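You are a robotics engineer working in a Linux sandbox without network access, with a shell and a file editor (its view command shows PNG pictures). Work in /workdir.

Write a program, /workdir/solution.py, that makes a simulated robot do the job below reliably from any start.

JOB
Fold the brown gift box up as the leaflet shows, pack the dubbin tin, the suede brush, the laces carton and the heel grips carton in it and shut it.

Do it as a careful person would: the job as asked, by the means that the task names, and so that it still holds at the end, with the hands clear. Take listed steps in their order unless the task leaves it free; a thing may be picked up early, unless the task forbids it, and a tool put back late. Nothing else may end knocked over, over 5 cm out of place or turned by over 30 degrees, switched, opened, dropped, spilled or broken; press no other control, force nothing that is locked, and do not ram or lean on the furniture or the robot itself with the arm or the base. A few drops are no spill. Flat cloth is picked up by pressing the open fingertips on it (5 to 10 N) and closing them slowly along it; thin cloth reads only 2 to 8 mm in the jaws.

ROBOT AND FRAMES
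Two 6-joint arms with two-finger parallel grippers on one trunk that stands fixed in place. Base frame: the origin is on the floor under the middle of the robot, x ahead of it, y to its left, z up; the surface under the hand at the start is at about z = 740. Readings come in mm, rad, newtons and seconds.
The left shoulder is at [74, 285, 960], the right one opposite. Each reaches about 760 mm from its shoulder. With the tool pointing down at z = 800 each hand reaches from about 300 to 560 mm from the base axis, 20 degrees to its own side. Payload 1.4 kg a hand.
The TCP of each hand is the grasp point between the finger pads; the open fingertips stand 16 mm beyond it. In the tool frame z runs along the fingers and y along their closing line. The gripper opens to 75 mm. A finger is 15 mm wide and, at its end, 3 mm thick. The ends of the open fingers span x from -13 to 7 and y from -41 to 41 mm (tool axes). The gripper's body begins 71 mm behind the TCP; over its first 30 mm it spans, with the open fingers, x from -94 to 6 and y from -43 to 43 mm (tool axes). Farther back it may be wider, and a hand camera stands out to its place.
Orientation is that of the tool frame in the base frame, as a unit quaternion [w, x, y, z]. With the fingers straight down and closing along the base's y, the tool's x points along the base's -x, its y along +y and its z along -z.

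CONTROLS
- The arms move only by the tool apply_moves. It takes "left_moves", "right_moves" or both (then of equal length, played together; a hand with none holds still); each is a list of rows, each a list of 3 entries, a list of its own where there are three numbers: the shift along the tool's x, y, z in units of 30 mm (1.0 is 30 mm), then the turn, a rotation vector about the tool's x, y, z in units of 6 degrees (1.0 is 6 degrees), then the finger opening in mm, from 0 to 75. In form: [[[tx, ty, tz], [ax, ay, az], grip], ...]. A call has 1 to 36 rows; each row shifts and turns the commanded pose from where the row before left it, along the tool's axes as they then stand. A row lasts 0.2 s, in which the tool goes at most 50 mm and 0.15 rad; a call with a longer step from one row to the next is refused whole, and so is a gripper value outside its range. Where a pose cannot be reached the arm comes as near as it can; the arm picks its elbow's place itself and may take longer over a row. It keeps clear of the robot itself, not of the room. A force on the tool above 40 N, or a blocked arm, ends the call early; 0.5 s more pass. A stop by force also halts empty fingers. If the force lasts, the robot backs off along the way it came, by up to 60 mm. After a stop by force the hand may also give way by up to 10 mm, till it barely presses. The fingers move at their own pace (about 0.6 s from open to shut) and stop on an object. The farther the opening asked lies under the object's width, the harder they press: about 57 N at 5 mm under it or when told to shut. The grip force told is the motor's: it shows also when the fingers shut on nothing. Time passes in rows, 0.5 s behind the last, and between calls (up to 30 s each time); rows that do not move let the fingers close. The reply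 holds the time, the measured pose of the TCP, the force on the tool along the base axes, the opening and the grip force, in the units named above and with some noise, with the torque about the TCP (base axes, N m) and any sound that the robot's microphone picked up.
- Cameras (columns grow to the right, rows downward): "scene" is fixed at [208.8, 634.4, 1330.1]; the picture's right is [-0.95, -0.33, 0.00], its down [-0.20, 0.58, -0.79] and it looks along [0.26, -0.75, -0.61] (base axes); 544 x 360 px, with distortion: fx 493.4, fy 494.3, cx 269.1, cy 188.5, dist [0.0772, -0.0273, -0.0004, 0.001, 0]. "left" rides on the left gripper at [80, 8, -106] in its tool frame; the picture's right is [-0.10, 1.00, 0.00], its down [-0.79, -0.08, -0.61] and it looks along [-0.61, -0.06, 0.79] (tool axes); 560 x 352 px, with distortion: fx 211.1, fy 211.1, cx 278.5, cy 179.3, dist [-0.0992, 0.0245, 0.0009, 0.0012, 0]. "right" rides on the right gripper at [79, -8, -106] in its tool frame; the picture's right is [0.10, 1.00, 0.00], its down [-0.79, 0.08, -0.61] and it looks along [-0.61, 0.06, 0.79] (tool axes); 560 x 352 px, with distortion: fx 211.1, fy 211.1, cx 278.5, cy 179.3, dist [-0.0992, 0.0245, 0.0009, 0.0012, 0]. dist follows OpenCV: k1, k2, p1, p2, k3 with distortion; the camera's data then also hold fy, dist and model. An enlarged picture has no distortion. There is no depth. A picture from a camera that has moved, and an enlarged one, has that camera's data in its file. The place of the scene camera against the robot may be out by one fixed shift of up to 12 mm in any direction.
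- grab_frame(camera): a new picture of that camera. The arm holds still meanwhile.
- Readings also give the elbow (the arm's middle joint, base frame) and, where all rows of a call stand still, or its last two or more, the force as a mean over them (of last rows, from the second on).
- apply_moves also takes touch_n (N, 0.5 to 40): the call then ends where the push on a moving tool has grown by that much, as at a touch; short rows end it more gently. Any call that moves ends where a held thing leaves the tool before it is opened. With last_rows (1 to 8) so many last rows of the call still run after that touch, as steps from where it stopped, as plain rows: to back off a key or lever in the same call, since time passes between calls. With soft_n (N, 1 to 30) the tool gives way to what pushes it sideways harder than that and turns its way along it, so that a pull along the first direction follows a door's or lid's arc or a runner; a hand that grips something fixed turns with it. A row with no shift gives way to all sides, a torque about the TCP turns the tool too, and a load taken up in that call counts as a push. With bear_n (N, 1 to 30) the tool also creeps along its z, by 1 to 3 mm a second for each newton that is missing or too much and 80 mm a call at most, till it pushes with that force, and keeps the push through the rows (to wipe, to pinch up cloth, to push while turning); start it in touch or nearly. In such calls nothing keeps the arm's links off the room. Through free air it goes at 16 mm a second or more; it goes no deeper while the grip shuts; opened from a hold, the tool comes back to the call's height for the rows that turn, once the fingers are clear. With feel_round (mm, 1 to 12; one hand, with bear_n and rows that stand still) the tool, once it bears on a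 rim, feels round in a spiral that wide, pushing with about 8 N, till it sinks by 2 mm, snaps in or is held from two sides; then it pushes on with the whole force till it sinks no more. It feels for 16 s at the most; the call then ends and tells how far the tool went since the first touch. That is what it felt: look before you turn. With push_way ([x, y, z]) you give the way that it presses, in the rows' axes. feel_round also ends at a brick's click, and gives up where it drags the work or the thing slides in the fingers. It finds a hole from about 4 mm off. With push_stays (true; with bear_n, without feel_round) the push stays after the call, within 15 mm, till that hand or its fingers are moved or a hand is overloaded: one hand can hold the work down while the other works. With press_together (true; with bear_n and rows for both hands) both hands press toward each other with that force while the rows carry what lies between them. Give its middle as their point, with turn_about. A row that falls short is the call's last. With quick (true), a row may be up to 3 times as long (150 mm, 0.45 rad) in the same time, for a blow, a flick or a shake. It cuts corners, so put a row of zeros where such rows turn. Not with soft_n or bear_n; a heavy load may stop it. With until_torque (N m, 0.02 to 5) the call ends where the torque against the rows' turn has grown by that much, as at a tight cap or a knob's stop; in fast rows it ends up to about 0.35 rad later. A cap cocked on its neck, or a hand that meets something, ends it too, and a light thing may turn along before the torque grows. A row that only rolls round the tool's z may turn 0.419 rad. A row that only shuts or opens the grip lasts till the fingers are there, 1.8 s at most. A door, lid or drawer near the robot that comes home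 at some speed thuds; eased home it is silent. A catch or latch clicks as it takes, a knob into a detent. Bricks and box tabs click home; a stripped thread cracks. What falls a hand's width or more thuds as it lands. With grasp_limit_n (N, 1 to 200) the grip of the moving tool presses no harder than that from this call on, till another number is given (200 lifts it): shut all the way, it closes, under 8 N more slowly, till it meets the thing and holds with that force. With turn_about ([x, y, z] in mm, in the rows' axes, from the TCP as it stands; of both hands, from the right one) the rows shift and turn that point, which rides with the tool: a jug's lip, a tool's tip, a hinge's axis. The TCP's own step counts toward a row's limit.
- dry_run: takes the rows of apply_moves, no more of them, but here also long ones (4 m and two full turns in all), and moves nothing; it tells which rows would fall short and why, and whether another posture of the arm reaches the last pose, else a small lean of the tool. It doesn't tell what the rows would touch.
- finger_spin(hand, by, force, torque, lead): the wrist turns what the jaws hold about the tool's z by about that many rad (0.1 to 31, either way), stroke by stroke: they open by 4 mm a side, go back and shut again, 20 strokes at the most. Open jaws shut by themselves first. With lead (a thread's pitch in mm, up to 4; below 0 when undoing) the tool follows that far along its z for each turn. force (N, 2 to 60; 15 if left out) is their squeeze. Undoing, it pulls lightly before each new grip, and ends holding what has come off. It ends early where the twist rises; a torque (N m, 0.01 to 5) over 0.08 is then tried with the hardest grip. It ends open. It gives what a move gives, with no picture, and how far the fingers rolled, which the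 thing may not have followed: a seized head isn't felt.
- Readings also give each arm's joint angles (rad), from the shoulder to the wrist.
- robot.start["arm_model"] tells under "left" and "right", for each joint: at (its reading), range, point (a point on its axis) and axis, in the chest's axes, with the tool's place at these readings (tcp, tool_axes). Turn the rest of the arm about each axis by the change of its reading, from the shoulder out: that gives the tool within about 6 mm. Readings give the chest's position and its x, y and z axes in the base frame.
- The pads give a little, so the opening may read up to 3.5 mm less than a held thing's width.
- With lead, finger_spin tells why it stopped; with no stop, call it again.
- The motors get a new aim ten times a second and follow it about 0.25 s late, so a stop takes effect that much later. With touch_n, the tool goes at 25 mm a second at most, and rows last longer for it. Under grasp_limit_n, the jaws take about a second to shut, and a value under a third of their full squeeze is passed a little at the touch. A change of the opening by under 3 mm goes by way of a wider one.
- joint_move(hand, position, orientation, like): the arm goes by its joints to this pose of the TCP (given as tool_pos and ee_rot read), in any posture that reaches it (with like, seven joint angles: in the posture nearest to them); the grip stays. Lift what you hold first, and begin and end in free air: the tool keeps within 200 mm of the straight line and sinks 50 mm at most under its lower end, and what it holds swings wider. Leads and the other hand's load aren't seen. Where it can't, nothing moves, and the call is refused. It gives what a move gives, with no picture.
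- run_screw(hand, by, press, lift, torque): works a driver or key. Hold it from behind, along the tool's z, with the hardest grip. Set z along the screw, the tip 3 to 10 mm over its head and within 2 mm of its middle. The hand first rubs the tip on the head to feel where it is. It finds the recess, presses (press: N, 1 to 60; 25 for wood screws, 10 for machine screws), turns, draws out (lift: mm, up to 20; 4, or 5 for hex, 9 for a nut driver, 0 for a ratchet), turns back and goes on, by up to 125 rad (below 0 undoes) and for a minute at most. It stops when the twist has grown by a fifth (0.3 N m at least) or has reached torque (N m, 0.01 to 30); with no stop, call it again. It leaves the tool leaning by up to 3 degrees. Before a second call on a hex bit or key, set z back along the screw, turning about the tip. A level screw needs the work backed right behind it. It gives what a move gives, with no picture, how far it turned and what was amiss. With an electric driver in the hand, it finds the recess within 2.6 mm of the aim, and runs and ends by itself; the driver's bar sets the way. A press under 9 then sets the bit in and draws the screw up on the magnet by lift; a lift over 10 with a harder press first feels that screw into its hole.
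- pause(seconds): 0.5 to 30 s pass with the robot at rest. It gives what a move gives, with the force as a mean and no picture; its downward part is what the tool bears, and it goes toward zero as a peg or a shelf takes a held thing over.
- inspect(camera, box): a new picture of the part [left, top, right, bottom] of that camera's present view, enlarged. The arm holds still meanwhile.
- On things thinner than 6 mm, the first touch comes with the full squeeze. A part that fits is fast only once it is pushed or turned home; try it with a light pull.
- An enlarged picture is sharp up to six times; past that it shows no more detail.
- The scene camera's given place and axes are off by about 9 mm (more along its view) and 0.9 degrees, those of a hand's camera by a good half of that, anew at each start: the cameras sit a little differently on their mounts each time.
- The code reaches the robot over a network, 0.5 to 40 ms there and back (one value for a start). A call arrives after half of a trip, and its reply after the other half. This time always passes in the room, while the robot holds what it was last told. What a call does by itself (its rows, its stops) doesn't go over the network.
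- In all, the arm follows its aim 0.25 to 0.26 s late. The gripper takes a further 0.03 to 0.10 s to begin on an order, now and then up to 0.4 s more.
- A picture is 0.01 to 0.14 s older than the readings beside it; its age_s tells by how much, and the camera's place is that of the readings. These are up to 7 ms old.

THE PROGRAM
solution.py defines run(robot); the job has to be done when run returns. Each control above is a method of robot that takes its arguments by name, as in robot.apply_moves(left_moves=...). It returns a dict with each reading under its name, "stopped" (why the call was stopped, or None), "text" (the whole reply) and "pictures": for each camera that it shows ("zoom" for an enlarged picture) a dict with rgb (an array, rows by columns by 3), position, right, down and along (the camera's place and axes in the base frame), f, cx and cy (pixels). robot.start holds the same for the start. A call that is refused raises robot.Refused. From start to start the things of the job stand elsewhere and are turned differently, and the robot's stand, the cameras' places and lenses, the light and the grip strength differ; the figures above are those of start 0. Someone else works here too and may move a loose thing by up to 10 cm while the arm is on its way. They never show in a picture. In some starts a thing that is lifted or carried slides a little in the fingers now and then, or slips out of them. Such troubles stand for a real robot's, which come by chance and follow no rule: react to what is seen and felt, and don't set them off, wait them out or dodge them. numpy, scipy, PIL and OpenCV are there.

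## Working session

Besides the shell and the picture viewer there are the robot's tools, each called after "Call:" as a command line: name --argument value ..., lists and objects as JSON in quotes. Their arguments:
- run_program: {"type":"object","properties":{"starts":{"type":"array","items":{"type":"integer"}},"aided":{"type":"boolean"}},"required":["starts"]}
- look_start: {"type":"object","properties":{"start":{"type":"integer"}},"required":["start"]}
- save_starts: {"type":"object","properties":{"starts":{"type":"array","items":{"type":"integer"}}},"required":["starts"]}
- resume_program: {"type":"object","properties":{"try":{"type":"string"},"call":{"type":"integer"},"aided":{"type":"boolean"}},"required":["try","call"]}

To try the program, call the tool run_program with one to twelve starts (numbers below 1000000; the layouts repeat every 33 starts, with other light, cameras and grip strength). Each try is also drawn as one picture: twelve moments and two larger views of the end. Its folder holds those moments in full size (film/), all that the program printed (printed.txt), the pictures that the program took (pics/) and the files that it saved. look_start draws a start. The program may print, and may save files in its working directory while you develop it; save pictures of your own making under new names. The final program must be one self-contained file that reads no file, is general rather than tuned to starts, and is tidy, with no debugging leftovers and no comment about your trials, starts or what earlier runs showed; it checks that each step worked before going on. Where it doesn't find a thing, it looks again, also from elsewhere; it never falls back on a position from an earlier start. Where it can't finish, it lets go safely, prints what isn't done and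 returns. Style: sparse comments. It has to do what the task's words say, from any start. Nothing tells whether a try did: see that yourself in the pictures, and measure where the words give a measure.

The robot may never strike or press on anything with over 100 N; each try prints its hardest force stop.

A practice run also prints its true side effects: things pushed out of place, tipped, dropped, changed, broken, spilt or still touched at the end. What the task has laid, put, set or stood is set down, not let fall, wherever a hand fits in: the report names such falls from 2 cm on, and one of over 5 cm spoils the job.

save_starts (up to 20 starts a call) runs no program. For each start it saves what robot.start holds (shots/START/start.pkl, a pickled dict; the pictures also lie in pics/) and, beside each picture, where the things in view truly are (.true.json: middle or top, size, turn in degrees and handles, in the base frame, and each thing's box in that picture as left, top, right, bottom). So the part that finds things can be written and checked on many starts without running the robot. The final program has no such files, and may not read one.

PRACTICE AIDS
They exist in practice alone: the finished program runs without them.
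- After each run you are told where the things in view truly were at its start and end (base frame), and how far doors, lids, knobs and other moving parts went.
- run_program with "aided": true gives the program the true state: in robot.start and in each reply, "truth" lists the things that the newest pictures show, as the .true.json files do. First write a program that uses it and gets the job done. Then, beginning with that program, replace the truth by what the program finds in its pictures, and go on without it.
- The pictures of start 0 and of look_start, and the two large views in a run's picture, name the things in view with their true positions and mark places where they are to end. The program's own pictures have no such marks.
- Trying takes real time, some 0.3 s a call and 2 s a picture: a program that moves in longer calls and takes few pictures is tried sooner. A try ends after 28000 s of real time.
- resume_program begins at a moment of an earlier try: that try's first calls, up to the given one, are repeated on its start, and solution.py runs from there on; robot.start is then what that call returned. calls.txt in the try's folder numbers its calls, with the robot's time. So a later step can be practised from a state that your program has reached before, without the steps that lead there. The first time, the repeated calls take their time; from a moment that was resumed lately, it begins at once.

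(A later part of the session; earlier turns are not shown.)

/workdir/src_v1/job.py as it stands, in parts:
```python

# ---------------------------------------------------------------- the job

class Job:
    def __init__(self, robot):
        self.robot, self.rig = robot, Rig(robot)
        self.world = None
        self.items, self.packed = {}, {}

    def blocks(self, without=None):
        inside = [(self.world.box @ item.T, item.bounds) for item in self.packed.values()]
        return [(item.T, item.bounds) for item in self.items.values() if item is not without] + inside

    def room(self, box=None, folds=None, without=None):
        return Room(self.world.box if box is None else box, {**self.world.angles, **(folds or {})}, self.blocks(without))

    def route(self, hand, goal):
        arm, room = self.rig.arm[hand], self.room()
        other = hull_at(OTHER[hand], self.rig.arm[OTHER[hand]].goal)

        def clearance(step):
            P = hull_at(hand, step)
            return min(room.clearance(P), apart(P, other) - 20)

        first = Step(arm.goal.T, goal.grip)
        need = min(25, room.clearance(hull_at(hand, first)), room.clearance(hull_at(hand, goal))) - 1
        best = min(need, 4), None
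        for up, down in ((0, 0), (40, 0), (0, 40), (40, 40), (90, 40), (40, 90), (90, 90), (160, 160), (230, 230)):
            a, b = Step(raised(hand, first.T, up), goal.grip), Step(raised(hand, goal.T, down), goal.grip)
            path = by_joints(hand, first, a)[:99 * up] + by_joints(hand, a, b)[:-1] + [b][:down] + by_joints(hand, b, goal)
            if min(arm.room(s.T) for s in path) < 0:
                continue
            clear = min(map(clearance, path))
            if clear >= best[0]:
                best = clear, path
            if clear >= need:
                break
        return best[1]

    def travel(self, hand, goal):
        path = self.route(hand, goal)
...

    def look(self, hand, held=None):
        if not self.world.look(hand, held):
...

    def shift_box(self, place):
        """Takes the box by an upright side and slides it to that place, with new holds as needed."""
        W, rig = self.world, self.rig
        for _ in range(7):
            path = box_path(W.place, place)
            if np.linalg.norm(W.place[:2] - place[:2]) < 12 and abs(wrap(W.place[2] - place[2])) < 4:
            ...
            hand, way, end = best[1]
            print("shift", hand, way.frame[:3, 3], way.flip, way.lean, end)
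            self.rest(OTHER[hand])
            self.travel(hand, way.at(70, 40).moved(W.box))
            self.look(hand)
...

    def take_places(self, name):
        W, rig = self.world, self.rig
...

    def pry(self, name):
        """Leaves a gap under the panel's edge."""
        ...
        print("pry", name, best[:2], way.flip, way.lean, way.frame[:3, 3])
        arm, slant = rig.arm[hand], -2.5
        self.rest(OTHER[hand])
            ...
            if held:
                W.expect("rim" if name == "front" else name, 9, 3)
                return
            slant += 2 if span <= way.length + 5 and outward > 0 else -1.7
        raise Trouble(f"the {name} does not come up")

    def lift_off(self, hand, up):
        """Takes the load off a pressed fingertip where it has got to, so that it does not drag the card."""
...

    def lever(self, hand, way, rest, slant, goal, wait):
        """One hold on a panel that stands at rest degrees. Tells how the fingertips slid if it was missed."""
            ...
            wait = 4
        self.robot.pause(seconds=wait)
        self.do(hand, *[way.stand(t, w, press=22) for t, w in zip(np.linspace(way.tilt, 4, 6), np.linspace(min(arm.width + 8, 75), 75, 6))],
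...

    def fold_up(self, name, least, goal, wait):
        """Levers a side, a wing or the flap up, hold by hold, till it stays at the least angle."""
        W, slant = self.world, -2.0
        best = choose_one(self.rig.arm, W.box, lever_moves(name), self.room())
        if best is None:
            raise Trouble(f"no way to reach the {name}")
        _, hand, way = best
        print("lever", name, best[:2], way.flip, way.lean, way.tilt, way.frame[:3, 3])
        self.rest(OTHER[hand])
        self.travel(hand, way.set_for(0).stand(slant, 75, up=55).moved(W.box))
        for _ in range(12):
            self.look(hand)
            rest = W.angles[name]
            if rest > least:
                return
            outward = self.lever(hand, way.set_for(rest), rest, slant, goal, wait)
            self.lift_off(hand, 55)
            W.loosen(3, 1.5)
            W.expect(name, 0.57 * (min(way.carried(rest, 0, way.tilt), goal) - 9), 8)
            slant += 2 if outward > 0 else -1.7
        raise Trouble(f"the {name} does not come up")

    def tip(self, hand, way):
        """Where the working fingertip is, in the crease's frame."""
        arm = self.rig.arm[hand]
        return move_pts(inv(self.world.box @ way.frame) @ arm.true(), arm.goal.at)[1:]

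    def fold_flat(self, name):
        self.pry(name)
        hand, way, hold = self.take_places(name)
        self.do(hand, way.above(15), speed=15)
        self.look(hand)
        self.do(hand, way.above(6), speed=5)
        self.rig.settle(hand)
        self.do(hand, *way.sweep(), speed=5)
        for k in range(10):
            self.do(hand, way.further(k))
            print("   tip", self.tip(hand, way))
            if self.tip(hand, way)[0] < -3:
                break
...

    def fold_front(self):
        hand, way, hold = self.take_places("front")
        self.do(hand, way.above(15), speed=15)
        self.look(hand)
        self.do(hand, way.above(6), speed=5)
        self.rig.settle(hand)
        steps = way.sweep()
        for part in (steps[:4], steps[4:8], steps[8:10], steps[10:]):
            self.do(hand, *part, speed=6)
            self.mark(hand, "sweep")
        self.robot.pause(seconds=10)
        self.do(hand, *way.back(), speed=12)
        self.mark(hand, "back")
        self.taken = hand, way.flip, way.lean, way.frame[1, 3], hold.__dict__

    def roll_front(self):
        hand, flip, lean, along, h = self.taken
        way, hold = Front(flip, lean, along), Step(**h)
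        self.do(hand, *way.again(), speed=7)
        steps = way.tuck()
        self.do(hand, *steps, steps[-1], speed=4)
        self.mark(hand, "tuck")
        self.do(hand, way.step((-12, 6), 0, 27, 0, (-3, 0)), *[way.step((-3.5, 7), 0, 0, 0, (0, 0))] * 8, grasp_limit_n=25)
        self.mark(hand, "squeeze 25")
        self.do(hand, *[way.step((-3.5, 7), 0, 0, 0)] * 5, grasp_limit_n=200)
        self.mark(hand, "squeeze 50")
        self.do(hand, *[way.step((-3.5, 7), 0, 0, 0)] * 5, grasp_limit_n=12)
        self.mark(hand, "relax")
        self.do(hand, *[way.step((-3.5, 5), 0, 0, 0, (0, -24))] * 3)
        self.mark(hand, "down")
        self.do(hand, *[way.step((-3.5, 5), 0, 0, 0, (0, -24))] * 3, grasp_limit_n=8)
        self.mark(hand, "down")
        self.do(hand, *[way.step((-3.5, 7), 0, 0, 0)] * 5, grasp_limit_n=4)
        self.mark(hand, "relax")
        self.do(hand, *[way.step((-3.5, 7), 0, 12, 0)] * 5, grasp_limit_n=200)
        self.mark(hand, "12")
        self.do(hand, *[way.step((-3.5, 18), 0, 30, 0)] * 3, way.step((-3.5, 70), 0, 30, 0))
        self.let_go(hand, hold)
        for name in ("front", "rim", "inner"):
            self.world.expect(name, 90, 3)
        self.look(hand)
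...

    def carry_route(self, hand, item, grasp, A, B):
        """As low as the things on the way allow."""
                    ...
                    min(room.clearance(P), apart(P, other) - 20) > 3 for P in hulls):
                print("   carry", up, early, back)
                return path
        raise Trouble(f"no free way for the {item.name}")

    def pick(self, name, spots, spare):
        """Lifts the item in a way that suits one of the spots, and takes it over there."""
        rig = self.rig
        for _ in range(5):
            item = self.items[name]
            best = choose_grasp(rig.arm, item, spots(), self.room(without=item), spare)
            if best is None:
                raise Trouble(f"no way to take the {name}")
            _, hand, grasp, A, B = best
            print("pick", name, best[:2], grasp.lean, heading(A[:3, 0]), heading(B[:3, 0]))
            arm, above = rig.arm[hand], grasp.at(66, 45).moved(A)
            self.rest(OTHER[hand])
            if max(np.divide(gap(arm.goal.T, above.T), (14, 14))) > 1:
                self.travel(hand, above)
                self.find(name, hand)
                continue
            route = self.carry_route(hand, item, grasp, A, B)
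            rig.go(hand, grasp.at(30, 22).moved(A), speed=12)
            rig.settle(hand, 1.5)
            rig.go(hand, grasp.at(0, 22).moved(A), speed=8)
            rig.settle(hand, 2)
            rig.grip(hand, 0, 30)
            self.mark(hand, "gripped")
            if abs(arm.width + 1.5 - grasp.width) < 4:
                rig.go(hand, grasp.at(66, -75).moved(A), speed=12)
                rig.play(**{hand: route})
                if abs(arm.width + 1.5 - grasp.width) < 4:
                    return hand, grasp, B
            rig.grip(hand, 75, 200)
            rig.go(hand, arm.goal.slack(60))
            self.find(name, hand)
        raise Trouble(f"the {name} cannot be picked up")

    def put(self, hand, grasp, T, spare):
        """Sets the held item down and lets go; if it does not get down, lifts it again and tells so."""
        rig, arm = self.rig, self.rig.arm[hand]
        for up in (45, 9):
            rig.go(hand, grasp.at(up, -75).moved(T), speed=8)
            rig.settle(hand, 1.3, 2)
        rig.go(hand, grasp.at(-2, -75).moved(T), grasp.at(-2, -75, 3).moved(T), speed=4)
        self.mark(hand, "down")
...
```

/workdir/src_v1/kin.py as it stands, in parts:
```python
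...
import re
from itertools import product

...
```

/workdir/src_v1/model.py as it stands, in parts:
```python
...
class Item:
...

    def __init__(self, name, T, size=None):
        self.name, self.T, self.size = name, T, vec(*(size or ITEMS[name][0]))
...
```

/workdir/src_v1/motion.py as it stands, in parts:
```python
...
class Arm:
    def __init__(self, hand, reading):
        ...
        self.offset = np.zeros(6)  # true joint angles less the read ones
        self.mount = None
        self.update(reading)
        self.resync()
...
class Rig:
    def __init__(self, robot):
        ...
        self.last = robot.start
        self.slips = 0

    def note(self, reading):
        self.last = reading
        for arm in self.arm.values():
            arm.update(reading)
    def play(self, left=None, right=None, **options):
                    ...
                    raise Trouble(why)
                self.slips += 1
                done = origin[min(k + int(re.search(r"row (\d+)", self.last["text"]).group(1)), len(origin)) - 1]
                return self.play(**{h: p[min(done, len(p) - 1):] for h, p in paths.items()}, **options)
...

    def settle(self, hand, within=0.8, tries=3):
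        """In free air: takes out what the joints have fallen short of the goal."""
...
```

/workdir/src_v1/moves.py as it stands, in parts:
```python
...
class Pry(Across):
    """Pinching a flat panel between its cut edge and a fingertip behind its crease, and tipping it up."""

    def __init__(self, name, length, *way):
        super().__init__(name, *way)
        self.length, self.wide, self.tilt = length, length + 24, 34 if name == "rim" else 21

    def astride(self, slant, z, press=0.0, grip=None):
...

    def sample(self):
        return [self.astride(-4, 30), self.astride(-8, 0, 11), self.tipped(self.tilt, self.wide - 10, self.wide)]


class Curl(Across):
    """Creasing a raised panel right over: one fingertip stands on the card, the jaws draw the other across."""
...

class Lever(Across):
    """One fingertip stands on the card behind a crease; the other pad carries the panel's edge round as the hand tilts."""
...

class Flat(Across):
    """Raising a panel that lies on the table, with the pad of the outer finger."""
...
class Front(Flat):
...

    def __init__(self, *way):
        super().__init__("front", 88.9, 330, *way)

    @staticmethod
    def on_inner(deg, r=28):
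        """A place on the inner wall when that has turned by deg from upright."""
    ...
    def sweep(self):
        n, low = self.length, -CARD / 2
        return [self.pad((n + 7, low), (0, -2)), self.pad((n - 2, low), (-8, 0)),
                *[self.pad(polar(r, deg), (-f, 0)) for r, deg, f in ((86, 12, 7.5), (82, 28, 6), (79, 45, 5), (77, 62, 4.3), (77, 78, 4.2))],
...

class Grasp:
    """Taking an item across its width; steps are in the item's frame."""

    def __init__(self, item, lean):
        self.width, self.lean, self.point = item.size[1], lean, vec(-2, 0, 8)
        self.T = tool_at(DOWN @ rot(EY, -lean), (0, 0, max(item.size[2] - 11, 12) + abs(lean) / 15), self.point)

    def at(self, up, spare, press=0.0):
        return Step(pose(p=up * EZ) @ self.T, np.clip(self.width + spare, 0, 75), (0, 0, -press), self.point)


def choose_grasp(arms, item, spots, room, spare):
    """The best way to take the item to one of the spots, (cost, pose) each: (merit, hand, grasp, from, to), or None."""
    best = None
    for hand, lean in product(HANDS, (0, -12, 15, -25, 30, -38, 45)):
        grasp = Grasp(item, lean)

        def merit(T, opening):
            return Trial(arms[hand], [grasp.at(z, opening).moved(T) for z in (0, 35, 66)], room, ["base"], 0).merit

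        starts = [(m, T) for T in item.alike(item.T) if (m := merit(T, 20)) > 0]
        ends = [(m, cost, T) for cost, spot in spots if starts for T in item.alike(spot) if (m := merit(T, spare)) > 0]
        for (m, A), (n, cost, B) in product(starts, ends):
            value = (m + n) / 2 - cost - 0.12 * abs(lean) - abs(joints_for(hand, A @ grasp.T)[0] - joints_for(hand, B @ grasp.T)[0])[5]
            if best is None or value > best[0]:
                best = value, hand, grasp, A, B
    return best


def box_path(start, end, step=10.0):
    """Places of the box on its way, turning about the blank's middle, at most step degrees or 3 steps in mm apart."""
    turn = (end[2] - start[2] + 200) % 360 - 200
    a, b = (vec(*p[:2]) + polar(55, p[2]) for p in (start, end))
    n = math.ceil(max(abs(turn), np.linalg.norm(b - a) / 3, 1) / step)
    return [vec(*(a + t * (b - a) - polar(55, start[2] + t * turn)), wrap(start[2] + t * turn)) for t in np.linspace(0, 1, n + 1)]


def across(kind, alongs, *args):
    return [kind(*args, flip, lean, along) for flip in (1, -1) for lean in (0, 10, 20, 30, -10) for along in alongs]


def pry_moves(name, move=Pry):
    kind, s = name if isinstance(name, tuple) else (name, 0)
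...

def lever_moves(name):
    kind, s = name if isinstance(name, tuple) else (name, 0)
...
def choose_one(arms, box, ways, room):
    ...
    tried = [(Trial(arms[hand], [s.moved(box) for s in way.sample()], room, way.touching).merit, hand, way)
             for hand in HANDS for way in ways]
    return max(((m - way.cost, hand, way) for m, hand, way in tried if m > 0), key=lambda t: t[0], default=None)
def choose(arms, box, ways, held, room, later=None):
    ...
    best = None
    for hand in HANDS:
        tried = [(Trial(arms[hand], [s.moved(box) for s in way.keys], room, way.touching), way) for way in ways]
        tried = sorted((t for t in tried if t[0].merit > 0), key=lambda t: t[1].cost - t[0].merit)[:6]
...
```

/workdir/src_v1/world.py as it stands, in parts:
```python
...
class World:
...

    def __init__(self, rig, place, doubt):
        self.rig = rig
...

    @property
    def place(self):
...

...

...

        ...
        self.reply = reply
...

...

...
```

```bash
cd /workdir && python3 - <<'EOF'
import re
def sub(p,a,b,n=1):
    s=open(p).read(); assert a in s,(p,a); open(p,'w').write(s.replace(a,b) if n==0 else s.replace(a,b,n))
def cut(p,a,b,new=''):
    s=open(p).read(); i=s.index(a); j=s.index(b,i) if b else len(s); open(p,'w').write(s[:i]+new+s[j:])
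M='src/motion.py'
sub(M,'''        self.slips = 0

    def note(self, reading):
        self.last = reading
''','''        self.clicks = 0

    def note(self, reading):
        self.last = reading
        self.clicks += str(reading.get("heard")).count("click")
''')
sub(M,"                self.slips += 1\n","")
sub(M,'''    def settle(self''','''    def wait(self, seconds):
        self.note(self.robot.pause(seconds=seconds))

    def settle(self''')
sub(M,"        self.mount = None\n","        self.mount, self.mount_quality = None, 0.0\n")

W='src/world.py'
cut(W,'    def __init__(self, rig, place, doubt):','    @property','''    def __init__(self, rig, place):
        self.rig = rig
        self.mean = np.r_[np.zeros(24), place, np.zeros(len(FOLDS))]
        self.cov = np.diag(np.r_[JOINT_DOUBT, PLAY_DOUBT, JOINT_DOUBT, PLAY_DOUBT, np.zeros(3 + len(FOLDS))] ** 2)

''')
cut(W,'    def picture(self','    def camera(self','''    def picture(self, hand, held=None):
        arm = self.rig.arm[hand]
        reply = self.rig.robot.grab_frame(camera=hand)
        view = View(reply["pictures"][hand])
        if arm.mount is None or arm.mount_quality < 0.4 and arm.width > 70:
            mount, quality = camera_mount(view, inv(arm.read) @ view.T, arm.width)
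            print("mount", hand, mount[:3, 3], round(quality, 2))  #dev
            if quality >= arm.mount_quality:
                arm.mount, arm.mount_quality = mount, quality
        view.mask = finger_mask(view, view.T @ inv(arm.mount), arm.width, held)
        self.reply = reply  #dev
        self.age(hand)
        return view

''')
cut(W,'    def accept(self',None,'''    def believe(self, mean, cov):
        self.mean, self.cov = mean, cov
        for i, h in enumerate(HANDS):
            self.rig.arm[h].set_offset(np.radians(mean[12 * i:12 * i + 6] + mean[12 * i + 6:12 * i + 12]))

    def take(self, hand, view):
        """Takes the picture into account if it shows the box about as believed."""
        fit, mean, cov = self.fitted(hand, view, self.mean, self.cov)
        self.fit = fit  #dev
        if fit.count < 25 or fit.quality < 0.33:
            return False
        self.believe(mean, cov)
        return True

    def try_place(self, views, place, doubt):
        """The belief after the pictures, with the box near that place: (merit, quality, mean, cov)."""
        mean, cov, fits = self.mean.copy(), self.cov.copy(), []
        mean[24:27], cov[24:27], cov[:, 24:27] = place, 0, 0
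        cov[24:27, 24:27] = np.diag(vec(doubt, doubt, 2.5) ** 2)
        for hand, view in views.items():
            fit, *after = self.fitted(hand, view, mean, cov)
            fits.append(fit)
            if fit.count >= 25 and fit.quality > 0.33:
                mean, cov = after
        quality = max((f.quality for f in fits if f.count >= 60), default=0)
        return sum((f.quality - 0.3) * f.count for f in fits), quality, mean, cov

    def search(self, views, places, doubt):
        """Looks for the box at these places, and at those that would look much like the best of them."""
        tried = [self.try_place(views, place, doubt) for place in places]
        x, y, turn = max(tried, key=lambda t: t[0])[2][24:27]
        twins = [(43, 0), (-43, 0)] + [(u, 180) for u in (-43, 0, 43, 110)] * (max(self.mean[27:]) < 20)
        tried += [self.try_place(views, (*move_pts(lying((x, y, turn)), u * EX)[:2], wrap(turn + more)), 10) for u, more in twins]
        _, quality, mean, cov = max(tried, key=lambda t: t[0])
        print("search", [(round(t[0]), round(t[1], 2)) for t in tried], mean[24:27])  #dev
        if quality > 0.41:
            self.believe(mean, cov)
        return quality > 0.41
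''')
sub(W,'''    def loosen(self, shift, turn):
''','''    def loosen(self, shift, turn):
''')

V='src/moves.py'
cut(V,'class Curl(Across)','class Lever(Across)')
cut(V,'class Flat(Across)','    @staticmethod\n    def on_inner','''class Front(Across):
    """Raising the front wall and creasing its top over, then rolling the inner wall down between the jaws."""

    LENGTH = 88.9

    def __init__(self, *way):
        super().__init__("front", *way)

    def pad(self, place, force=(0, 0)):
        return self.step(place, -12, 32, 16, force)

    def above(self, z):
        return self.pad((self.LENGTH + 7, z))

''')
sub(V,"        n, low = self.length, -CARD / 2\n        return [self.pad((n + 7, low), (0, -2)), self.pad((n - 2, low), (-8, 0)),","        return [self.pad((self.LENGTH + 7, -CARD / 2), (0, -2)), self.pad((self.LENGTH - 2, -CARD / 2), (-8, 0)),")
sub(V,'''    def sample(self):
        return [self.above(30), *self.sweep()[1::3], *self.again()[::2], self.tuck()[-1]]
''','''    def astride(self, z, grip, press=0.0):
        return self.step((-3.5, z), 0, grip, 0, (0, -press))

    def on_rim(self, z, press=0.0):
        return self.step((-5.5, z), 0, 0, 0, (0, -press))

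    def sample(self):
        return [self.above(30), *self.sweep()[1::3], *self.again()[::2], self.tuck()[-1]]
''')
sub(V,'''    def __init__(self, name, length, *way):
        super().__init__(name, *way)
        self.length, self.wide, self.tilt = length, length + 24, 34 if name == "rim" else 21
''','''    def __init__(self, *way):
        super().__init__("rim", *way)
        self.length, self.wide, self.tilt = 45.9, 70, 34
''')
sub(V,'"""Pinching a flat panel between its cut edge and a fingertip behind its crease, and tipping it up."""','"""Pinching the flat inner wall between its cut edge and a fingertip behind the rim, and tipping it up."""')
cut(V,'class Grasp:','def box_path','''class Grasp:
    """Taking an item across its width, the fingertips just off the table; steps are in the item's frame."""

    def __init__(self, item, lean, slant):
        self.width, self.lean, self.slant, self.point = item.size[1], lean, slant, vec(-2, 0, 8)
        self.T = tool_at(DOWN @ rot(EY, -lean), (0, 0, 12 + abs(lean) / 15), self.point)

    def at(self, up, spare, press=0.0):
        return Step(pose(p=up * EZ) @ self.T, np.clip(self.width + spare, 0, 75), (0, 0, -press), self.point)

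    def taking(self, up, spare, press=0.0):
        """Slanted sideways where a wall or the trunk is near."""
        step = self.at(up + abs(self.slant) / 4, spare, press)
        return step.moved(about(move_pts(step.T, self.point), EX, self.slant))


def choose_grasp(arms, item, spots, room, spare):
    """The best way to take the item to one of the spots, (cost, pose) each: (merit, hand, grasp, from, to), or None."""
    best = None
    for slants in ((0,), (-9, 9), (-17, 17)):
        for hand, lean, slant in product(HANDS, (0, -12, 15, -25, 30, -38, 45), slants):
            grasp = Grasp(item, lean, slant)

            def merit(step, T, opening):
                return Trial(arms[hand], [step(z, opening).moved(T) for z in (0, 35, 66)], room, ["base"], 0).merit

            starts = [(m, T) for T in item.alike(item.T) if (m := merit(grasp.taking, T, 20)) > 0]
            ends = [(m, cost, T) for cost, spot in spots if starts for T in item.alike(spot) if (m := merit(grasp.at, T, spare)) > 0]
            for (m, A), (n, cost, B) in product(starts, ends):
                roll = abs(joints_for(hand, A @ grasp.T)[0] - joints_for(hand, B @ grasp.T)[0])[5]
                value = (m + n) / 2 - cost - 0.12 * abs(lean) - roll
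                if best is None or value > best[0]:
                    best = value, hand, grasp, A, B
        if best:
            return best
    return None


''')
cut(V,'def pry_moves','def lever_moves')
sub(V,'''    for hand in HANDS:
        tried = [(Trial(arms[hand], [s.moved(box) for s in way.keys]''','''    for hand in HANDS:
        tried = [(Trial(arms[hand], [s.moved(box) for s in way.sample()]''')

J='src/job.py'
s=open(J).read()
def grab(a,b): i=s.index(a); return s[i:s.index(b,i)]
route=grab('    def route(self','    def look(self')
shift=grab('    def shift_box','    def take_places')
pry=grab('    def pry(self','    def lift_off')
lift=grab('    def lift_off','    def lever(')
lever=grab('    def lever(','    def fold_up')
carry=grab('    def carry_route','    def pick(')
new='''

# ---------------------------------------------------------------- the job

# Places (x, y, z, turn) from which the hands' cameras see the bench.
LOOKOUTS = [{"left": (430, 215, 960, -90), "right": (430, -230, 960, -90)},
            {"left": (330, 150, 960, 0), "right": (330, -280, 960, 0)},
            {"left": (490, 130, 930, 0), "right": (490, -290, 930, 0)},
            {"left": (340, 20, 980, -25), "right": (340, -190, 980, 25)}]
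BENCH = (170, -530), (730, 300)


class Moved(Trouble):
    """The box was found somewhere else."""


class Job:
    def __init__(self, robot):
        self.robot, self.rig = robot, Rig(robot)
        self.world = World(self.rig, (430, -90, 0))
        self.items, self.packed = {}, {}
        self.low, self.high = vec(310, -440), vec(630, 225)  # the part of the bench that is known to be free
        self.work = None

    # ------------------------------------------------------------ getting about

    def blocks(self, without=None):
        (_, right), (far, left) = self.low, self.high
        around = [((0, right - 300, 0), (1500, right, 2000)), ((far, -900, 0), (1500, 900, TABLE + 40)),
                  ((far + 50, -900, 0), (1500, 900, TABLE + 200)), ((0, left, 0), (1500, 900, TABLE + 20)),
                  ((0, left + 30, 0), (1500, 900, TABLE + 68)), ((200, left + 190, 0), (1500, 900, TABLE + 200))]
        return ([(np.eye(4), np.array(corners, float)) for corners in around]
                + [(item.T, item.bounds) for item in self.items.values() if item is not without]
                + [(self.world.box @ item.T, item.bounds) for item in self.packed.values()])

    def room(self, box=None, folds=None, without=None):
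        return Room(self.world.box if box is None else box, {**self.world.angles, **(folds or {})}, self.blocks(without))

'''+route+lift+'''    def retreat(self):
        """Opens pinching fingers a little and lifts the hands off the work."""
        for hand, arm in self.rig.arm.items():
            arm.resync()
            if arm.true()[2, 3] < TABLE + 125:
                grip = min(arm.width + 12, 75) if self.rig.last[hand + "_grip_force"] > 3 and arm.width > 1 else arm.width
                for lift in (0, TABLE + 130 - arm.true()[2, 3]):
                    with suppress(Trouble):
                        self.rig.play(**{hand: self.rig.line(hand, *[Step(raised(hand, arm.true(), lift), max(grip, 0))] * 3, speed=12)},
                                      grasp_limit_n=200)

    # ------------------------------------------------------------ looking

    def lookout(self, places):
        for hand, (x, y, z, turn) in places.items():
            self.travel(hand, Step(pose(rot(EZ, turn) @ DOWN, (x, y, z)), 75))
        return {hand: self.world.picture(hand) for hand in places}

    def find_box(self, centre, radius, turns):
        W = self.world
        for k in (None, 1, 3, 2):
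            views = self.lookout(LOOKOUTS[k]) if k else {hand: W.picture(hand) for hand in HANDS}
            scene = View(self.robot.start["pictures"]["scene"])
            px = scene.pixels([(centre[0] + x, centre[1] + y, TABLE) for x, y in product((-330, 330), repeat=2)])
            box = np.r_[np.maximum(px.min(0), 0), np.minimum(px.max(0), scene.size)].astype(int).tolist()
            scene = View(self.robot.inspect(camera="scene", box=box)["pictures"]["zoom"])
            places = []
            for view, camera in [(scene, scene.T), *((v, W.camera(h)) for h, v in views.items())]:
                for _, *place in search_box(view, camera, W.angles, centre, radius, turns)[:3]:
                    if all(math.dist(place[:2], p[:2]) > 20 or abs(wrap(place[2] - p[2])) > 8 for p in places):
                        places.append(place)
            if W.search(views, places, 22):
                return
        raise Trouble("the box is not to be seen")

    def look(self, hand, held=None):
        """Brings the belief up to date from this hand's picture."""
        W = self.world
        view = W.picture(hand, held)
        if W.take(hand, view):
            return
        before = W.box
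        places = search_box(view, W.camera(hand), W.angles, W.place, 125, W.place[2] + np.arange(-36, 37, 3))
        if not W.search({hand: view}, [W.place] + [p[1:] for p in places[:3]], 12):
            raise Trouble("the box does not look as it should")
        if max(np.divide(gap(before, W.box), (15, 5))) > 1:
            raise Moved("the box has moved")

    def is_free(self, name, place):
        """Whether nothing else is known to lie there."""
        return all(math.dist(place[:2], item.T[:2, 3]) > 42 for n, item in self.items.items() if n != name)

    def find_items(self, names, low, high):
        """Looks over that part of the bench, from one place after another, till all are found."""
        W, seen = self.world, {name: [] for name in names}
        for places in LOOKOUTS:
            for hand, view in self.lookout(places).items():
                W.take(hand, view)
                for name in seen:
                    seen[name].append(search_item(view, W.camera(hand), Item(name), low, high))
            for name, views in list(seen.items()):
                def support(place):
                    return sum(max((v - 0.12 for v, p in found if math.dist(p[:2], place[:2]) < 25 and v > 0.12), default=0) for found in views)
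                best = max(((support(p), v, *p) for found in views for v, p in found if self.is_free(name, p)), default=(0,))
                print("   seen", name, np.round(best, 2).tolist())  #dev
                if best[0] > 0.16:
                    self.items[name] = Item(name, lying(best[2:]))
                    del seen[name]
            if not seen:
                return
        raise Trouble(f"the {next(iter(seen))} is not to be seen")

    def find(self, name, hand):
        """Looks for the item from close above where it was."""
        W, item = self.world, self.items[name]
        view, centre = W.picture(hand), item.T[:2, 3]
        for reach, least in ((40, 0.2), (130, 0.2)):
            found = [(value, *place, rise) for rise in (-8, 0, 8)
                     for value, place in search_item(view, pose(p=rise * EZ) @ W.camera(hand), item, centre - reach, centre + reach)
                     if self.is_free(name, place)]
            value, *place, rise = max(found, default=(0, 0, 0, 0, 0))
            print("   find", name, round(value, 2), np.array(place), rise, place[:2] - centre)  #dev
            if value > least:
                item.T = lying(place)
                return
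        self.find_items([name], np.maximum(centre - 200, BENCH[0]), np.minimum(centre + 200, BENCH[1]))

    def survey(self):
        W = self.world
        self.find_box(vec(430, -90), 260, np.arange(-180, 180, 4))
        for hand in HANDS:
            self.rest(OTHER[hand])
            self.travel(hand, Step(pose(DOWN, (*np.clip(W.place[:2] + (-50, 40 * SIDE[hand]), (310, -200), (430, 100)), 880)), 75))
            self.look(hand)
        self.rest("right")
        self.find_items(ITEMS, *BENCH)
        card = move_pts(W.box, np.c_[MARKS[:, :2], 0 * MARKS[:, 0]])
        things = np.concatenate([move_pts(item.T, item.sole()) for item in self.items.values()])
        self.low = np.minimum(self.low, things.min(0)[:2] - (0, 32))
        self.high = np.max([self.high, things.max(0)[:2] + (15, 26), card.max(0)[:2] + 5], 0)
        self.work = vec(np.clip(self.high[0] - 260, 400, 435), -25, -98)

    # ------------------------------------------------------------ moving the box

'''+shift.replace('            print("shift", hand, way.frame[:3, 3], way.flip, way.lean, end)\n','            print("shift", hand, way.frame[:3, 3], way.flip, way.lean, end)  #dev\n').replace('''        for _ in range(7):
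''','''        self.clear_way(place)
        for _ in range(8):
''')+'''    def clear_way(self, place):
        """Sets aside the items that lie where the card has to pass."""
        W = self.world
        for _ in range(6):
            rooms = [Room(lying(p), W.angles, []) for p in box_path(W.place, place, 6)]

            def spare(item, T):
                sole = move_pts(T, item.sole() + CARD * EZ)
                return min(min(room.distances(sole).min() for room in rooms) - 18, rooms[-1].distances(sole).min() - 42)

            item = min(self.items.values(), key=lambda item: spare(item, item.T), default=None)
            if item is None or spare(item, item.T) > -6:
                return
            others, spots = Room(W.box, W.angles, self.blocks(item)), []
            for p in product(np.arange(self.low[0] + 20, 600, 20), np.arange(self.low[1], self.high[1], 10), (0,) if item.round else (0, 90)):
                T, cost = lying(p), math.dist(p[:2], item.T[:2, 3]) / 25 + abs(p[0] - 420) / 25
                if cost < 16 and others.distances(move_pts(T, item.sole() + CARD * EZ)).min() > 17:
                    spots.append((cost, T))
            spots = list(islice(((cost, T) for cost, T in sorted(spots, key=lambda s: s[0]) if spare(item, T) > 0), 36))[::3]
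            hand, grasp, T = self.pick(item.name, lambda: spots, 16)
            self.put(hand, grasp, T, 18)
            item.T = T
            self.find(item.name, hand)
        raise Trouble("the items stay in the way of the box")

    # ------------------------------------------------------------ folding

    def one_way(self, name, ways):
        best = choose_one(self.rig.arm, self.world.box, ways, self.room())
        if best is None:
            raise Trouble(f"no way to reach the {name}")
        print("way", name, round(best[0], 1), best[1], best[2].flip, best[2].lean, best[2].frame[:3, 3])  #dev
        self.rest(OTHER[best[1]])
        return best[1:]

    def take_places(self, name):
        W = self.world
        later = self.room(folds={"back": 92, "lid": 14}) if name == "back" else None
        best = choose(self.rig.arm, W.box, *fold_moves(name), self.room(), later)
        if best is None:
            raise Trouble(f"no way to reach the {name}")
        _, hand, way, hold = best
        print("way", name, hand, round(best[0], 1), {k: v for k, v in way.__dict__.items() if k in ("flip", "lean", "first", "last")}, move_pts(hold.T, hold.at), hold.T[:3, 2])  #dev
        self.travel(hand, way.above(45).moved(W.box))
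        self.look(hand)
        self.travel(OTHER[hand], hold.slack(45).moved(W.box))
        self.do(OTHER[hand], hold.slack(2), hold, speed=12)
        return hand, way, hold

    def let_go(self, hand, hold):
        self.do(OTHER[hand], hold.slack(), hold.slack(60), speed=15)
        self.world.loosen(3, 1.5)

'''+lever.replace('self.robot.pause(seconds=wait)','rig.wait(wait)')+'''    def fold_up(self, name, least, goal, wait):
        """Levers a side, a wing or the flap up, hold by hold, till it stays at the least angle."""
        W, slant = self.world, -2.0
        hand, way = self.one_way(name, lever_moves(name))
        self.travel(hand, way.set_for(0).stand(slant, 75, up=55).moved(W.box))
        for _ in range(10):
            self.look(hand)
            rest = W.angles[name]
            if rest > least:
                return
            outward = self.lever(hand, way.set_for(rest), rest, slant, goal, wait)
            self.lift_off(hand, 55)
            W.loosen(3, 1.5)
            if outward is None:
                W.expect(name, 0.57 * (min(way.carried(rest, 0, way.tilt), goal) - 9), 9)
            else:
                slant += 2 if outward > 0 else -1.7
        raise Trouble(f"the {name} does not come up")

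    def fold_ear(self, name):
        hand, way, hold = self.take_places(name)
        self.do(hand, way.above(25), speed=15)
        self.look(hand)
        self.do(hand, way.above(0), speed=8)
        self.rig.settle(hand, 2)
        self.do(hand, *way.close(), grasp_limit_n=200)
        self.do(hand, *way.sweep(), way.sweep()[-1], turn=8, grasp_limit_n=25)
        self.mark(hand, "end")  #dev
        self.rig.wait(10)
        self.do(hand, *[way.at(deg, 0) for deg in np.linspace(way.last, 82, 7)], *[way.at(80, 28)] * 3, way.at(80, 28, 45), turn=8)
        self.let_go(hand, hold)
        self.world.expect(name, 80, 9)
        self.look(hand)

    def pry(self):
        """Leaves a gap under the inner wall's edge."""
        W, rig = self.world, self.rig
        hand, way = self.one_way("inner wall", across(Pry, (0, -18, 18)))
'''+pry[pry.index('        arm, slant = '):].replace('        self.rest(OTHER[hand])\n','').replace('"rim" if name == "front" else name','"rim"').replace('f"the {name} does not come up"','"the inner wall does not come up"')+'''    def fold_front(self):
        W = self.world
        hand, way, hold = self.take_places("front")
        self.do(hand, way.above(15), speed=15)
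        self.look(hand)
        self.do(hand, way.above(6), speed=5)
        self.rig.settle(hand)
        self.do(hand, *way.sweep(), speed=6)
        self.mark(hand, "swept")  #dev
        self.rig.wait(10)
        self.do(hand, *way.back(), speed=12)
        self.mark(hand, "back")  #dev
        self.do(hand, *way.again(), speed=7)
        self.do(hand, *way.tuck(), way.tuck()[-1], speed=4)
        self.mark(hand, "tuck")  #dev
        self.do(hand, way.step((-12, 6), 0, 27, 0, (-3, 0)), *[way.astride(7, 0)] * 8, grasp_limit_n=25)
        self.do(hand, *[way.astride(7, 0)] * 5, grasp_limit_n=200)
        self.mark(hand, "squeezed")  #dev
        self.do(hand, *[way.astride(7, 12)] * 4, *[way.astride(18, 30)] * 3, way.astride(70, 30))
        self.let_go(hand, hold)
        for name, angle, doubt in (("front", 90, 1.5), ("rim", 82, 5), ("inner", 98, 5)):
            W.expect(name, angle, doubt)
        for s in (1, -1):
            W.expect(("front ear", s), 90)
            W.expect(("side", s), 89.5)
        self.look(hand)
        return hand, way

    def seat(self, hand, way):
        """Presses on the rim till both tabs have clicked."""
        self.do(hand, way.on_rim(70), way.on_rim(56), way.on_rim(52))
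        self.rig.settle(hand)
        for press in (10, 16, 22):
            self.do(hand, *[way.on_rim(45, press)] * 3, speed=3)
            self.mark(hand, f"press {press}")  #dev
            if self.rig.clicks >= 2 and press > 10:
                break
        self.lift_off(hand, 45)
        self.world.loosen(2, 1)
        for name in FRONT:
            self.world.expect(name, 90, 2)
        self.look(hand)
        if self.rig.clicks < 2:
            raise Trouble("the tabs have not clicked")

    def fold_back(self):
        hand, way, hold = self.take_places("back")
        self.do(hand, way.above(12), speed=10)
        self.rig.settle(hand, 1.5)
        self.do(hand, *way.sweep(), speed=7)
        self.mark(hand, "swept")  #dev
        self.rig.wait(15)
        self.do(hand, *way.back(), speed=15)
        self.let_go(hand, hold)
        self.world.expect("back", 48, 5)
        self.world.expect("lid", 2, 4)
        self.look(hand)

    # ------------------------------------------------------------ packing

'''+carry.replace('                print("   carry", up, early, back)\n','                print("   carry", up, early, back)  #dev\n')+'''    def pick(self, name, spots, spare):
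        """Lifts the item in a way that suits one of the spots, and takes it over there."""
        rig, looked = self.rig, False
        for _ in range(7):
            item = self.items[name]
            best = choose_grasp(rig.arm, item, spots(), self.room(without=item), spare)
            if best is None:
                raise Trouble(f"no way to take the {name}")
            _, hand, grasp, A, B = best
            print("pick", name, round(best[0], 1), hand, grasp.lean, grasp.slant, A[:2, 3], round(heading(A[:3, 0])), B[:2, 3], round(heading(B[:3, 0])))  #dev
            arm, above = rig.arm[hand], grasp.taking(66, 45).moved(A)
            self.rest(OTHER[hand])
            if not looked or max(np.divide(gap(arm.goal.T, above.T), (22, 20))) > 1:
                self.travel(hand, above)
                self.find(name, hand)
                looked = True
                continue
            route = self.carry_route(hand, item, grasp, A, B)
            rig.go(hand, grasp.taking(30, 22).moved(A), speed=12)
            rig.settle(hand, 1.5)
            rig.go(hand, grasp.taking(-2, 22).moved(A), speed=8)
            rig.settle(hand, 2, 2)
            rig.grip(hand, 0, 30)
            self.mark(hand, "gripped")  #dev
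            if abs(arm.width + 1.5 - grasp.width) < 4:
                grasp.T[0, 3] += np.clip((inv(A) @ arm.true())[0, 3] - grasp.T[0, 3], -8, 8)
                rig.go(hand, grasp.taking(20, -75).moved(A), grasp.at(66, -75).moved(A), speed=12)
                rig.play(**{hand: route})
                if abs(arm.width + 1.5 - grasp.width) < 4:
                    return hand, grasp, B
            rig.grip(hand, min(grasp.width + 20, 75), 200)
            self.retreat()
            self.find(name, hand)
        raise Trouble(f"the {name} cannot be picked up")

    def put(self, hand, grasp, T, spare):
        """Sets the held item down and lets go; if it does not get down, lifts it again and tells so."""
        rig, arm = self.rig, self.rig.arm[hand]
        for up in (45, 9):
            rig.go(hand, grasp.at(up, -75).moved(T), speed=8)
            rig.settle(hand, 1.3, 2)
        rig.go(hand, grasp.at(-3, -75).moved(T), grasp.at(-3, -75, 3).moved(T), speed=4)
        self.mark(hand, "down")  #dev
        down = arm.true()[2, 3] - arm.goal.T[2, 3] < 12
        rig.play(**{hand: [grasp.at(0, spare if down else -75).moved(T)] * 3}, grasp_limit_n=30)
        rig.go(hand, grasp.at(66, spare if down else -75).moved(T), speed=10)
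        return down

    def pack(self, name):
        W, spot = self.world, lying(ITEMS[name][1], CARD)
        hand, grasp, B = self.pick(name, lambda: [(0, W.box @ spot)], 6)
        item, spot = self.items[name], inv(W.box) @ B
        corners = move_pts(inv(grasp.T), list(product(*(item.bounds + [[-4], [4]]).T)))
        for _ in range(3):
            self.look(hand, corners)
            if self.put(hand, grasp, W.box @ spot, 7):
                break
        item.T = spot
        self.packed[name] = self.items.pop(name)

    # ------------------------------------------------------------ shutting

    def both(self, **paths):
        """Moves the two hands together through as many steps each, given in the box frame."""
        self.rig.play(**{hand: [a.toward(b, t).moved(self.world.box) for a, b in zip(steps, steps[1:]) for t in (1 / 3, 2 / 3, 1)]
                         for hand, steps in paths.items()})

    def shut(self):
        W, rig = self.world, self.rig
        room = self.room(folds={"back": 90, "lid": 90, "flap": 90})
        push, tuck = (choose_one({hand: rig.arm[hand]}, W.box, across(kind, (0,)), room) for hand, kind in (("right", Shut), ("left", Tuck)))
        if push is None or tuck is None:
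            raise Trouble("no way to reach the lid")
        print("shut", [(round(w[0], 1), w[2].flip, w[2].lean) for w in (push, tuck)])  #dev
        push, tuck = push[2], tuck[2]
        self.rest("right")
        self.travel("left", tuck.foot(70).moved(W.box))
        self.look("left")
        self.do("left", tuck.foot(8), speed=10)
        rig.settle("left", 1.5)
        self.do("left", tuck.foot(-2), tuck.foot(0, 16), speed=4)
        steps = push.sweep(W.angles["back"])
        self.travel("right", steps[0].moved(W.box))
        self.look("right")
        self.do("right", steps[1])
        rig.settle("right", 2)
        self.do("right", *steps[2:], *[push.claw(32, 6, 1.5)] * 2, speed=6)
        self.mark("right", "claw")  #dev
        W.loosen(4, 1.5)
        W.expect("back", 90, 2)
        W.expect("lid", 57, 4)
        self.do("left", tuck.foot(0), tuck.foot(12), speed=6)
        self.do("left", tuck.step((-165, 70), 35, 0, 0), tuck.flap(40, 54, 0, 45), speed=12)
        self.look("left")
        tuck.rest = W.angles["flap"]
        land, bend = tuck.land(), tuck.bend()
        self.do("left", land[0], speed=10)
        rig.settle("left", 1)
        self.do("left", land[1], speed=4)
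        self.both(left=land[1:], right=[push.claw(32, down, 1.5) for down in (6, 3.5, 0)])
        self.mark("left", "landed")  #dev
        bend, backing = land[-1:] + bend, [push.claw(32, 0, 1.5)] + [push.claw(32, 0, s.force[0] + 1, 87) for s in bend]
        self.both(left=bend[:4], right=backing[:4])
        self.mark("left", "bent")  #dev
        self.both(left=bend[3:], right=backing[3:])
        self.mark("left", "lowered")  #dev
        self.both(left=bend[-1:] * 2 + tuck.leave(),
                  right=[backing[-1], push.claw(11, 6, -backing[-1].force[0], 87), push.claw(11, 8, 1, 87), push.press(12), push.press(15)])
        self.mark("left", "off")  #dev
        rig.wait(15)
        self.lift_off("right", 40)
        W.loosen(5, 2)
        for name, angle, doubt in (("back", 89, 2), ("lid", 93, 3), ("flap", 85, 0)):
            W.expect(name, angle, doubt)
        self.look("left")
'''
new=re.sub(r'(?m)^(\s*(?:print\(|self\.mark\().*\))$',r'\1  #dev',new)
new=new.replace('''        rig.wait(wait)
        self.do(hand, *[way.stand(t, w, press=22) for t, w in zip(np.linspace(way.tilt, 4, 6), np.linspace(min(arm.width + 8, 75), 75, 6))],
                grasp_limit_n=200)
        return 0''','''        rig.wait(wait)
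        self.do(hand, *[way.stand(t, w, press=22) for t, w in zip(np.linspace(way.tilt, 4, 6), np.linspace(min(arm.width + 8, 75), 75, 6))],
                grasp_limit_n=200)
        return None''')
open(J,'w').write(new)
sub(V,"for hand in HANDS for way in ways]","for hand in arms for way in ways]")
sub('src/model.py',"def __init__(self, name, T, size=None):","def __init__(self, name, T=None, size=None):")
sub('src/kin.py',"from itertools import product","from contextlib import suppress\nfrom itertools import islice, product")
EOF
cat > fake.py <<'EOF'
"""Kinematic stand-in: runs the job's planning without the simulator."""
from lib import *
class FakeRobot:
    def __init__(s,start): s.start=start; s.n=0
class FakeRig(Rig):
    hold=None
    def play(s,left=None,right=None,**o):
        for h,p in(('left',left),('right',right)):
            if not p: continue
            a=s.arm[h]
            if min(a.room(x.T) for x in p)<-0.005: raise Trouble(f'the {h} hand cannot reach')
            a.goal=p[-1]; a.q=joints_for(h,p[-1].T)[0]; a.q_goal=a.q.copy(); a.width=max(p[-1].grip,s.hold or 0) ; s.rows+=len(p); s.log.append((h,p))
        s.calls+=1; return s.last
    def grip(s,h,w,limit):
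        a=s.arm[h]; a.goal=Step(a.goal.T,w,a.goal.force,a.goal.at); a.width=max(w,s.hold or 0); s.calls+=1
    def settle(s,*a,**k): pass
    def wait(s,*a): pass
def fake_job(layout,place=None,angles={},noise=0):
    st=pickle.load(open(f'/workdir/shots/{layout}/start.pkl','rb')); T=shot_truth(layout); b=T['brown gift box']
    J=Job(FakeRobot(st)); J.rig=FakeRig(J.robot); J.rig.rows=J.rig.calls=0; J.rig.log=[]
    J.world=World(J.rig,place if place is not None else (*b['centre'][:2],wrap(b['yaw']+90)))
    for k,v in angles.items(): J.world.expect(k,v)
    J.true_items={n:Item(n,lying((*T[n]['centre'][:2],T[n]['yaw']))) for n in ITEMS}
    return J
World.picture=lambda *a,**k:None
Job.look=Job.mark=Job.find=Job.find_box=lambda *a,**k:None
def _fi(J,names,*a):
    for p in LOOKOUTS: J.lookout(p)
    J.items=J.true_items
Job.find_items=_fi
_pick=Job.pick
def _pk(J,name,*a):
    J.rig.hold=J.items[name].size[1]-1.5
    try: return _pick(J,name,*a)
    finally: J.rig.hold=None
Job.pick=_pk
FOLDED={n:88 for n in FOLDS}; FOLDED.update(back=47,lid=1,flap=54)
EOF
cat > tmp/f1.py <<'EOF'
from fake import *
import io,contextlib,traceback
from multiprocessing import Pool
def one(s):
    J=fake_job(s); W=J.world; out=io.StringIO(); t=time.time(); stage='survey'; mer=[]
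    with contextlib.redirect_stdout(out):
      try:
        J.survey()
        for sd in(1,-1):
            stage='side'; h,w=J.one_way(('side',sd),lever_moves(('side',sd))); J.travel(h,w.set_for(0).stand(-2,75,up=55).moved(W.box)); W.expect(('side',sd),86)
        stage='shift'; J.shift_box(J.work)
        if 'short' not in sys.argv:
          for n in(('front ear',1),('front ear',-1),('back ear',-1),('back ear',1)): stage=n; J.fold_ear(n)
          stage='pry'; h,w=J.one_way('rim',across(Pry,(0,-18,18))); J.travel(h,w.astride(-2,50).moved(W.box)); stage='front'; J.rig.clicks=2; J.seat(*J.fold_front())
          for n,a in((('wing',1),88),(('wing',-1),88),('flap',54)):
            stage=n; h,w=J.one_way(n,lever_moves(n)); J.travel(h,w.set_for(0).stand(-2,75,up=55).moved(W.box)); W.expect(n,a)
          stage='back'; J.fold_back()
        else:
          for k,v in FOLDED.items(): W.expect(k,v)
        for n in ITEMS: stage=n; J.pack(n)
        stage='shut'; J.shut(); stage='ok'
      except Trouble as e: stage=f'{stage}: {e}'
    txt=out.getvalue(); open(f'tmp/fake/{s}.txt','w').write(txt)
    return f"{s} {stage} t={time.time()-t:.0f} sides {[l.split()[3] for l in txt.split(chr(10)) if l.startswith('way (') and 'side' in l]} picks {txt.count('carry')} shifts {txt.count('shift')} work {J.work} bounds {J.low} {J.high}"
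if __name__=='__main__':
    os.makedirs('tmp/fake',exist_ok=True)
    for l in Pool(2).imap(one,[int(a) for a in sys.argv[1:] if a.isdigit()] or range(33)): print(l,flush=True)
EOF
time ./py tmp/f1.py 4 0
```

```text
4 survey: no free way for the left hand t=0 sides [] picks 0 shifts 0 work None bounds [ 310. -440.] [630. 225.]
0 survey: no free way for the left hand t=0 sides [] picks 0 shifts 0 work None bounds [ 310. -440.] [630. 225.]
real	0m0.930s
user	0m0.950s
sys	0m0.107s
```

```bash
cd /workdir && cat > tmp/f2.py <<'EOF'
from lib import *
for h,y,turn in(('left',215,-90),('right',-230,-90),('left',150,0),('right',-280,0),('left',20,-25)):
    print(h,y,turn)
    for z in(900,930,960,990): print('  ',z,[round(math.degrees(joints_for(h,pose(rot(EZ,turn)@DOWN,(x,y,z)))[1])) for x in range(280,560,30)])
EOF
./py tmp/f2.py
```

```text
left 215 -90
   900 [31, 31, 30, 29, 26, 24, 20, 15, 8, -9]
   930 [24, 24, 23, 22, 20, 17, 14, 8, 0, -24]
   960 [17, 17, 17, 15, 13, 11, 7, 1, -16, -41]
   990 [10, 10, 10, 8, 6, 3, -1, -9, -26, -61]
right -230 -90
   900 [21, 22, 23, 23, 24, 24, 23, 18, 13, 4]
   930 [21, 22, 23, 23, 22, 19, 16, 12, 6, -9]
   960 [16, 17, 17, 16, 15, 13, 9, 5, -3, -22]
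   990 [9, 10, 10, 10, 8, 6, 2, -3, -20, -41]
left 150 0
   900 [30, 29, 27, 24, 21, 17, 11, 0, -33, -72]
   930 [23, 22, 21, 18, 15, 10, 3, -12, -49, -87]
   960 [17, 16, 14, 11, 8, 3, -7, -30, -66, -105]
   990 [10, 9, 7, 4, 0, -6, -19, -49, -86, -124]
right -280 0
   900 [31, 31, 29, 27, 24, 21, 16, 9, -9, -45]
   930 [24, 24, 23, 21, 18, 14, 9, 1, -21, -60]
   960 [17, 17, 16, 14, 11, 8, 2, -11, -39, -77]
   990 [10, 10, 9, 7, 4, 0, -8, -22, -58, -97]
left 20 -25
   900 [23, 21, 17, 13, 6, -9, -41, -75, -111, -150]
   930 [17, 14, 11, 6, -3, -25, -56, -90, -126, -165]
   960 [10, 7, 3, -3, -16, -42, -74, -108, -144, -182]
   990 [3, 0, -5, -20, -32, -62, -93, -127, -164, -202]
```

```bash
cd /workdir && python3 - <<'EOF'
p='/workdir/src/job.py'; s=open(p).read()
i=s.index('LOOKOUTS = ['); j=s.index('BENCH =')
s=s[:i]+'''LOOKOUTS = [{"left": (420, 215, 950, -90), "right": (420, -230, 950, -90)},
            {"left": (330, 150, 950, 0), "right": (330, -280, 950, 0)},
            {"left": (445, 170, 910, 0), "right": (470, -280, 910, 0)},
            {"left": (320, 50, 935, -20), "right": (320, -170, 950, 20)}]
'''+s[j:]
open(p,'w').write(s)
EOF
time ./py tmp/f1.py 4 0; cat tmp/fake/0.txt | cut -c1-150
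```

```text
4 shift: no free way for the left hand t=2 sides ['9.3', '10.0'] picks 3 shifts 1 work [400. -25. -98.] bounds [ 241.4 -440. ] [644.8 282.8]
0 heel grips carton: no free way for the heel grips carton t=5 sides ['10.0', '10.0'] picks 2 shifts 1 work [400. -25. -98.] bounds [ 179.2 -440. ] [649.6 225. ]
way ('side', 1) 10.0 right 1 0 [  0.  101.5   1.5]
way ('side', -1) 10.0 right -1 0 [   0.  -101.5    1.5]
pick suede brush 0.4 left 0 0 [353. 160.] 29 [479.2 190. ] 0
pick suede brush 0.4 left 0 0 [353. 160.] 29 [479.2 190. ] 0
   carry 0 0.25 0
shift left [-30.  101.5   1.5] 1 30 [400. -25. -98.]
way ('front ear', 1) left 8.5 {'flip': 1, 'lean': 15, 'first': 0, 'last': 140} [110. -60.   3.] [-0.6  0.  -0.8]
way ('front ear', -1) left 9.0 {'flip': -1, 'lean': 0, 'first': 25, 'last': 140} [110. -60.   3.] [-0.6  0.  -0.8]
way ('back ear', -1) right 8.5 {'flip': -1, 'lean': 0, 'first': 25, 'last': 140} [-130.  -60.    3.] [ 0.3  0.  -1. ]
way ('back ear', 1) right 10.0 {'flip': 1, 'lean': 0, 'first': 0, 'last': 140} [-130.  -60.    3.] [ 0.3  0.  -1. ]
way rim 9.0 left 1 10 [-110.5    0.     1.5]
way front left 10.0 {'flip': 1, 'lean': 0} [45.  0.  3.] [-0.4  0.4 -0.8]
way ('wing', 1) 9.9 right -1 0 [168.   97.    1.5]
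way ('wing', -1) 9.9 right 1 0 [168.  -97.    1.5]
way flap 10.0 right -1 0 [235.5   0.    1.5]
way back right 1.5 {'flip': -1, 'lean': 30} [-12.   0.   3.] [ 0.4  0.  -0.9]
pick laces carton 8.8 right 0 0 [ 397. -375.] 14 [352.  -50.6] -8
pick laces carton 8.8 right 0 0 [ 397. -375.] 14 [352.  -50.6] -8
   carry 135 0.25 0
pick heel grips carton 5.3 right 15 -9 [ 220. -340.] -87 [435.6 -59.3] -8
pick heel grips carton 5.3 right 15 -9 [ 220. -340.] -87 [435.6 -59.3] -8
real	0m5.724s
user	0m8.196s
sys	0m0.071s
```

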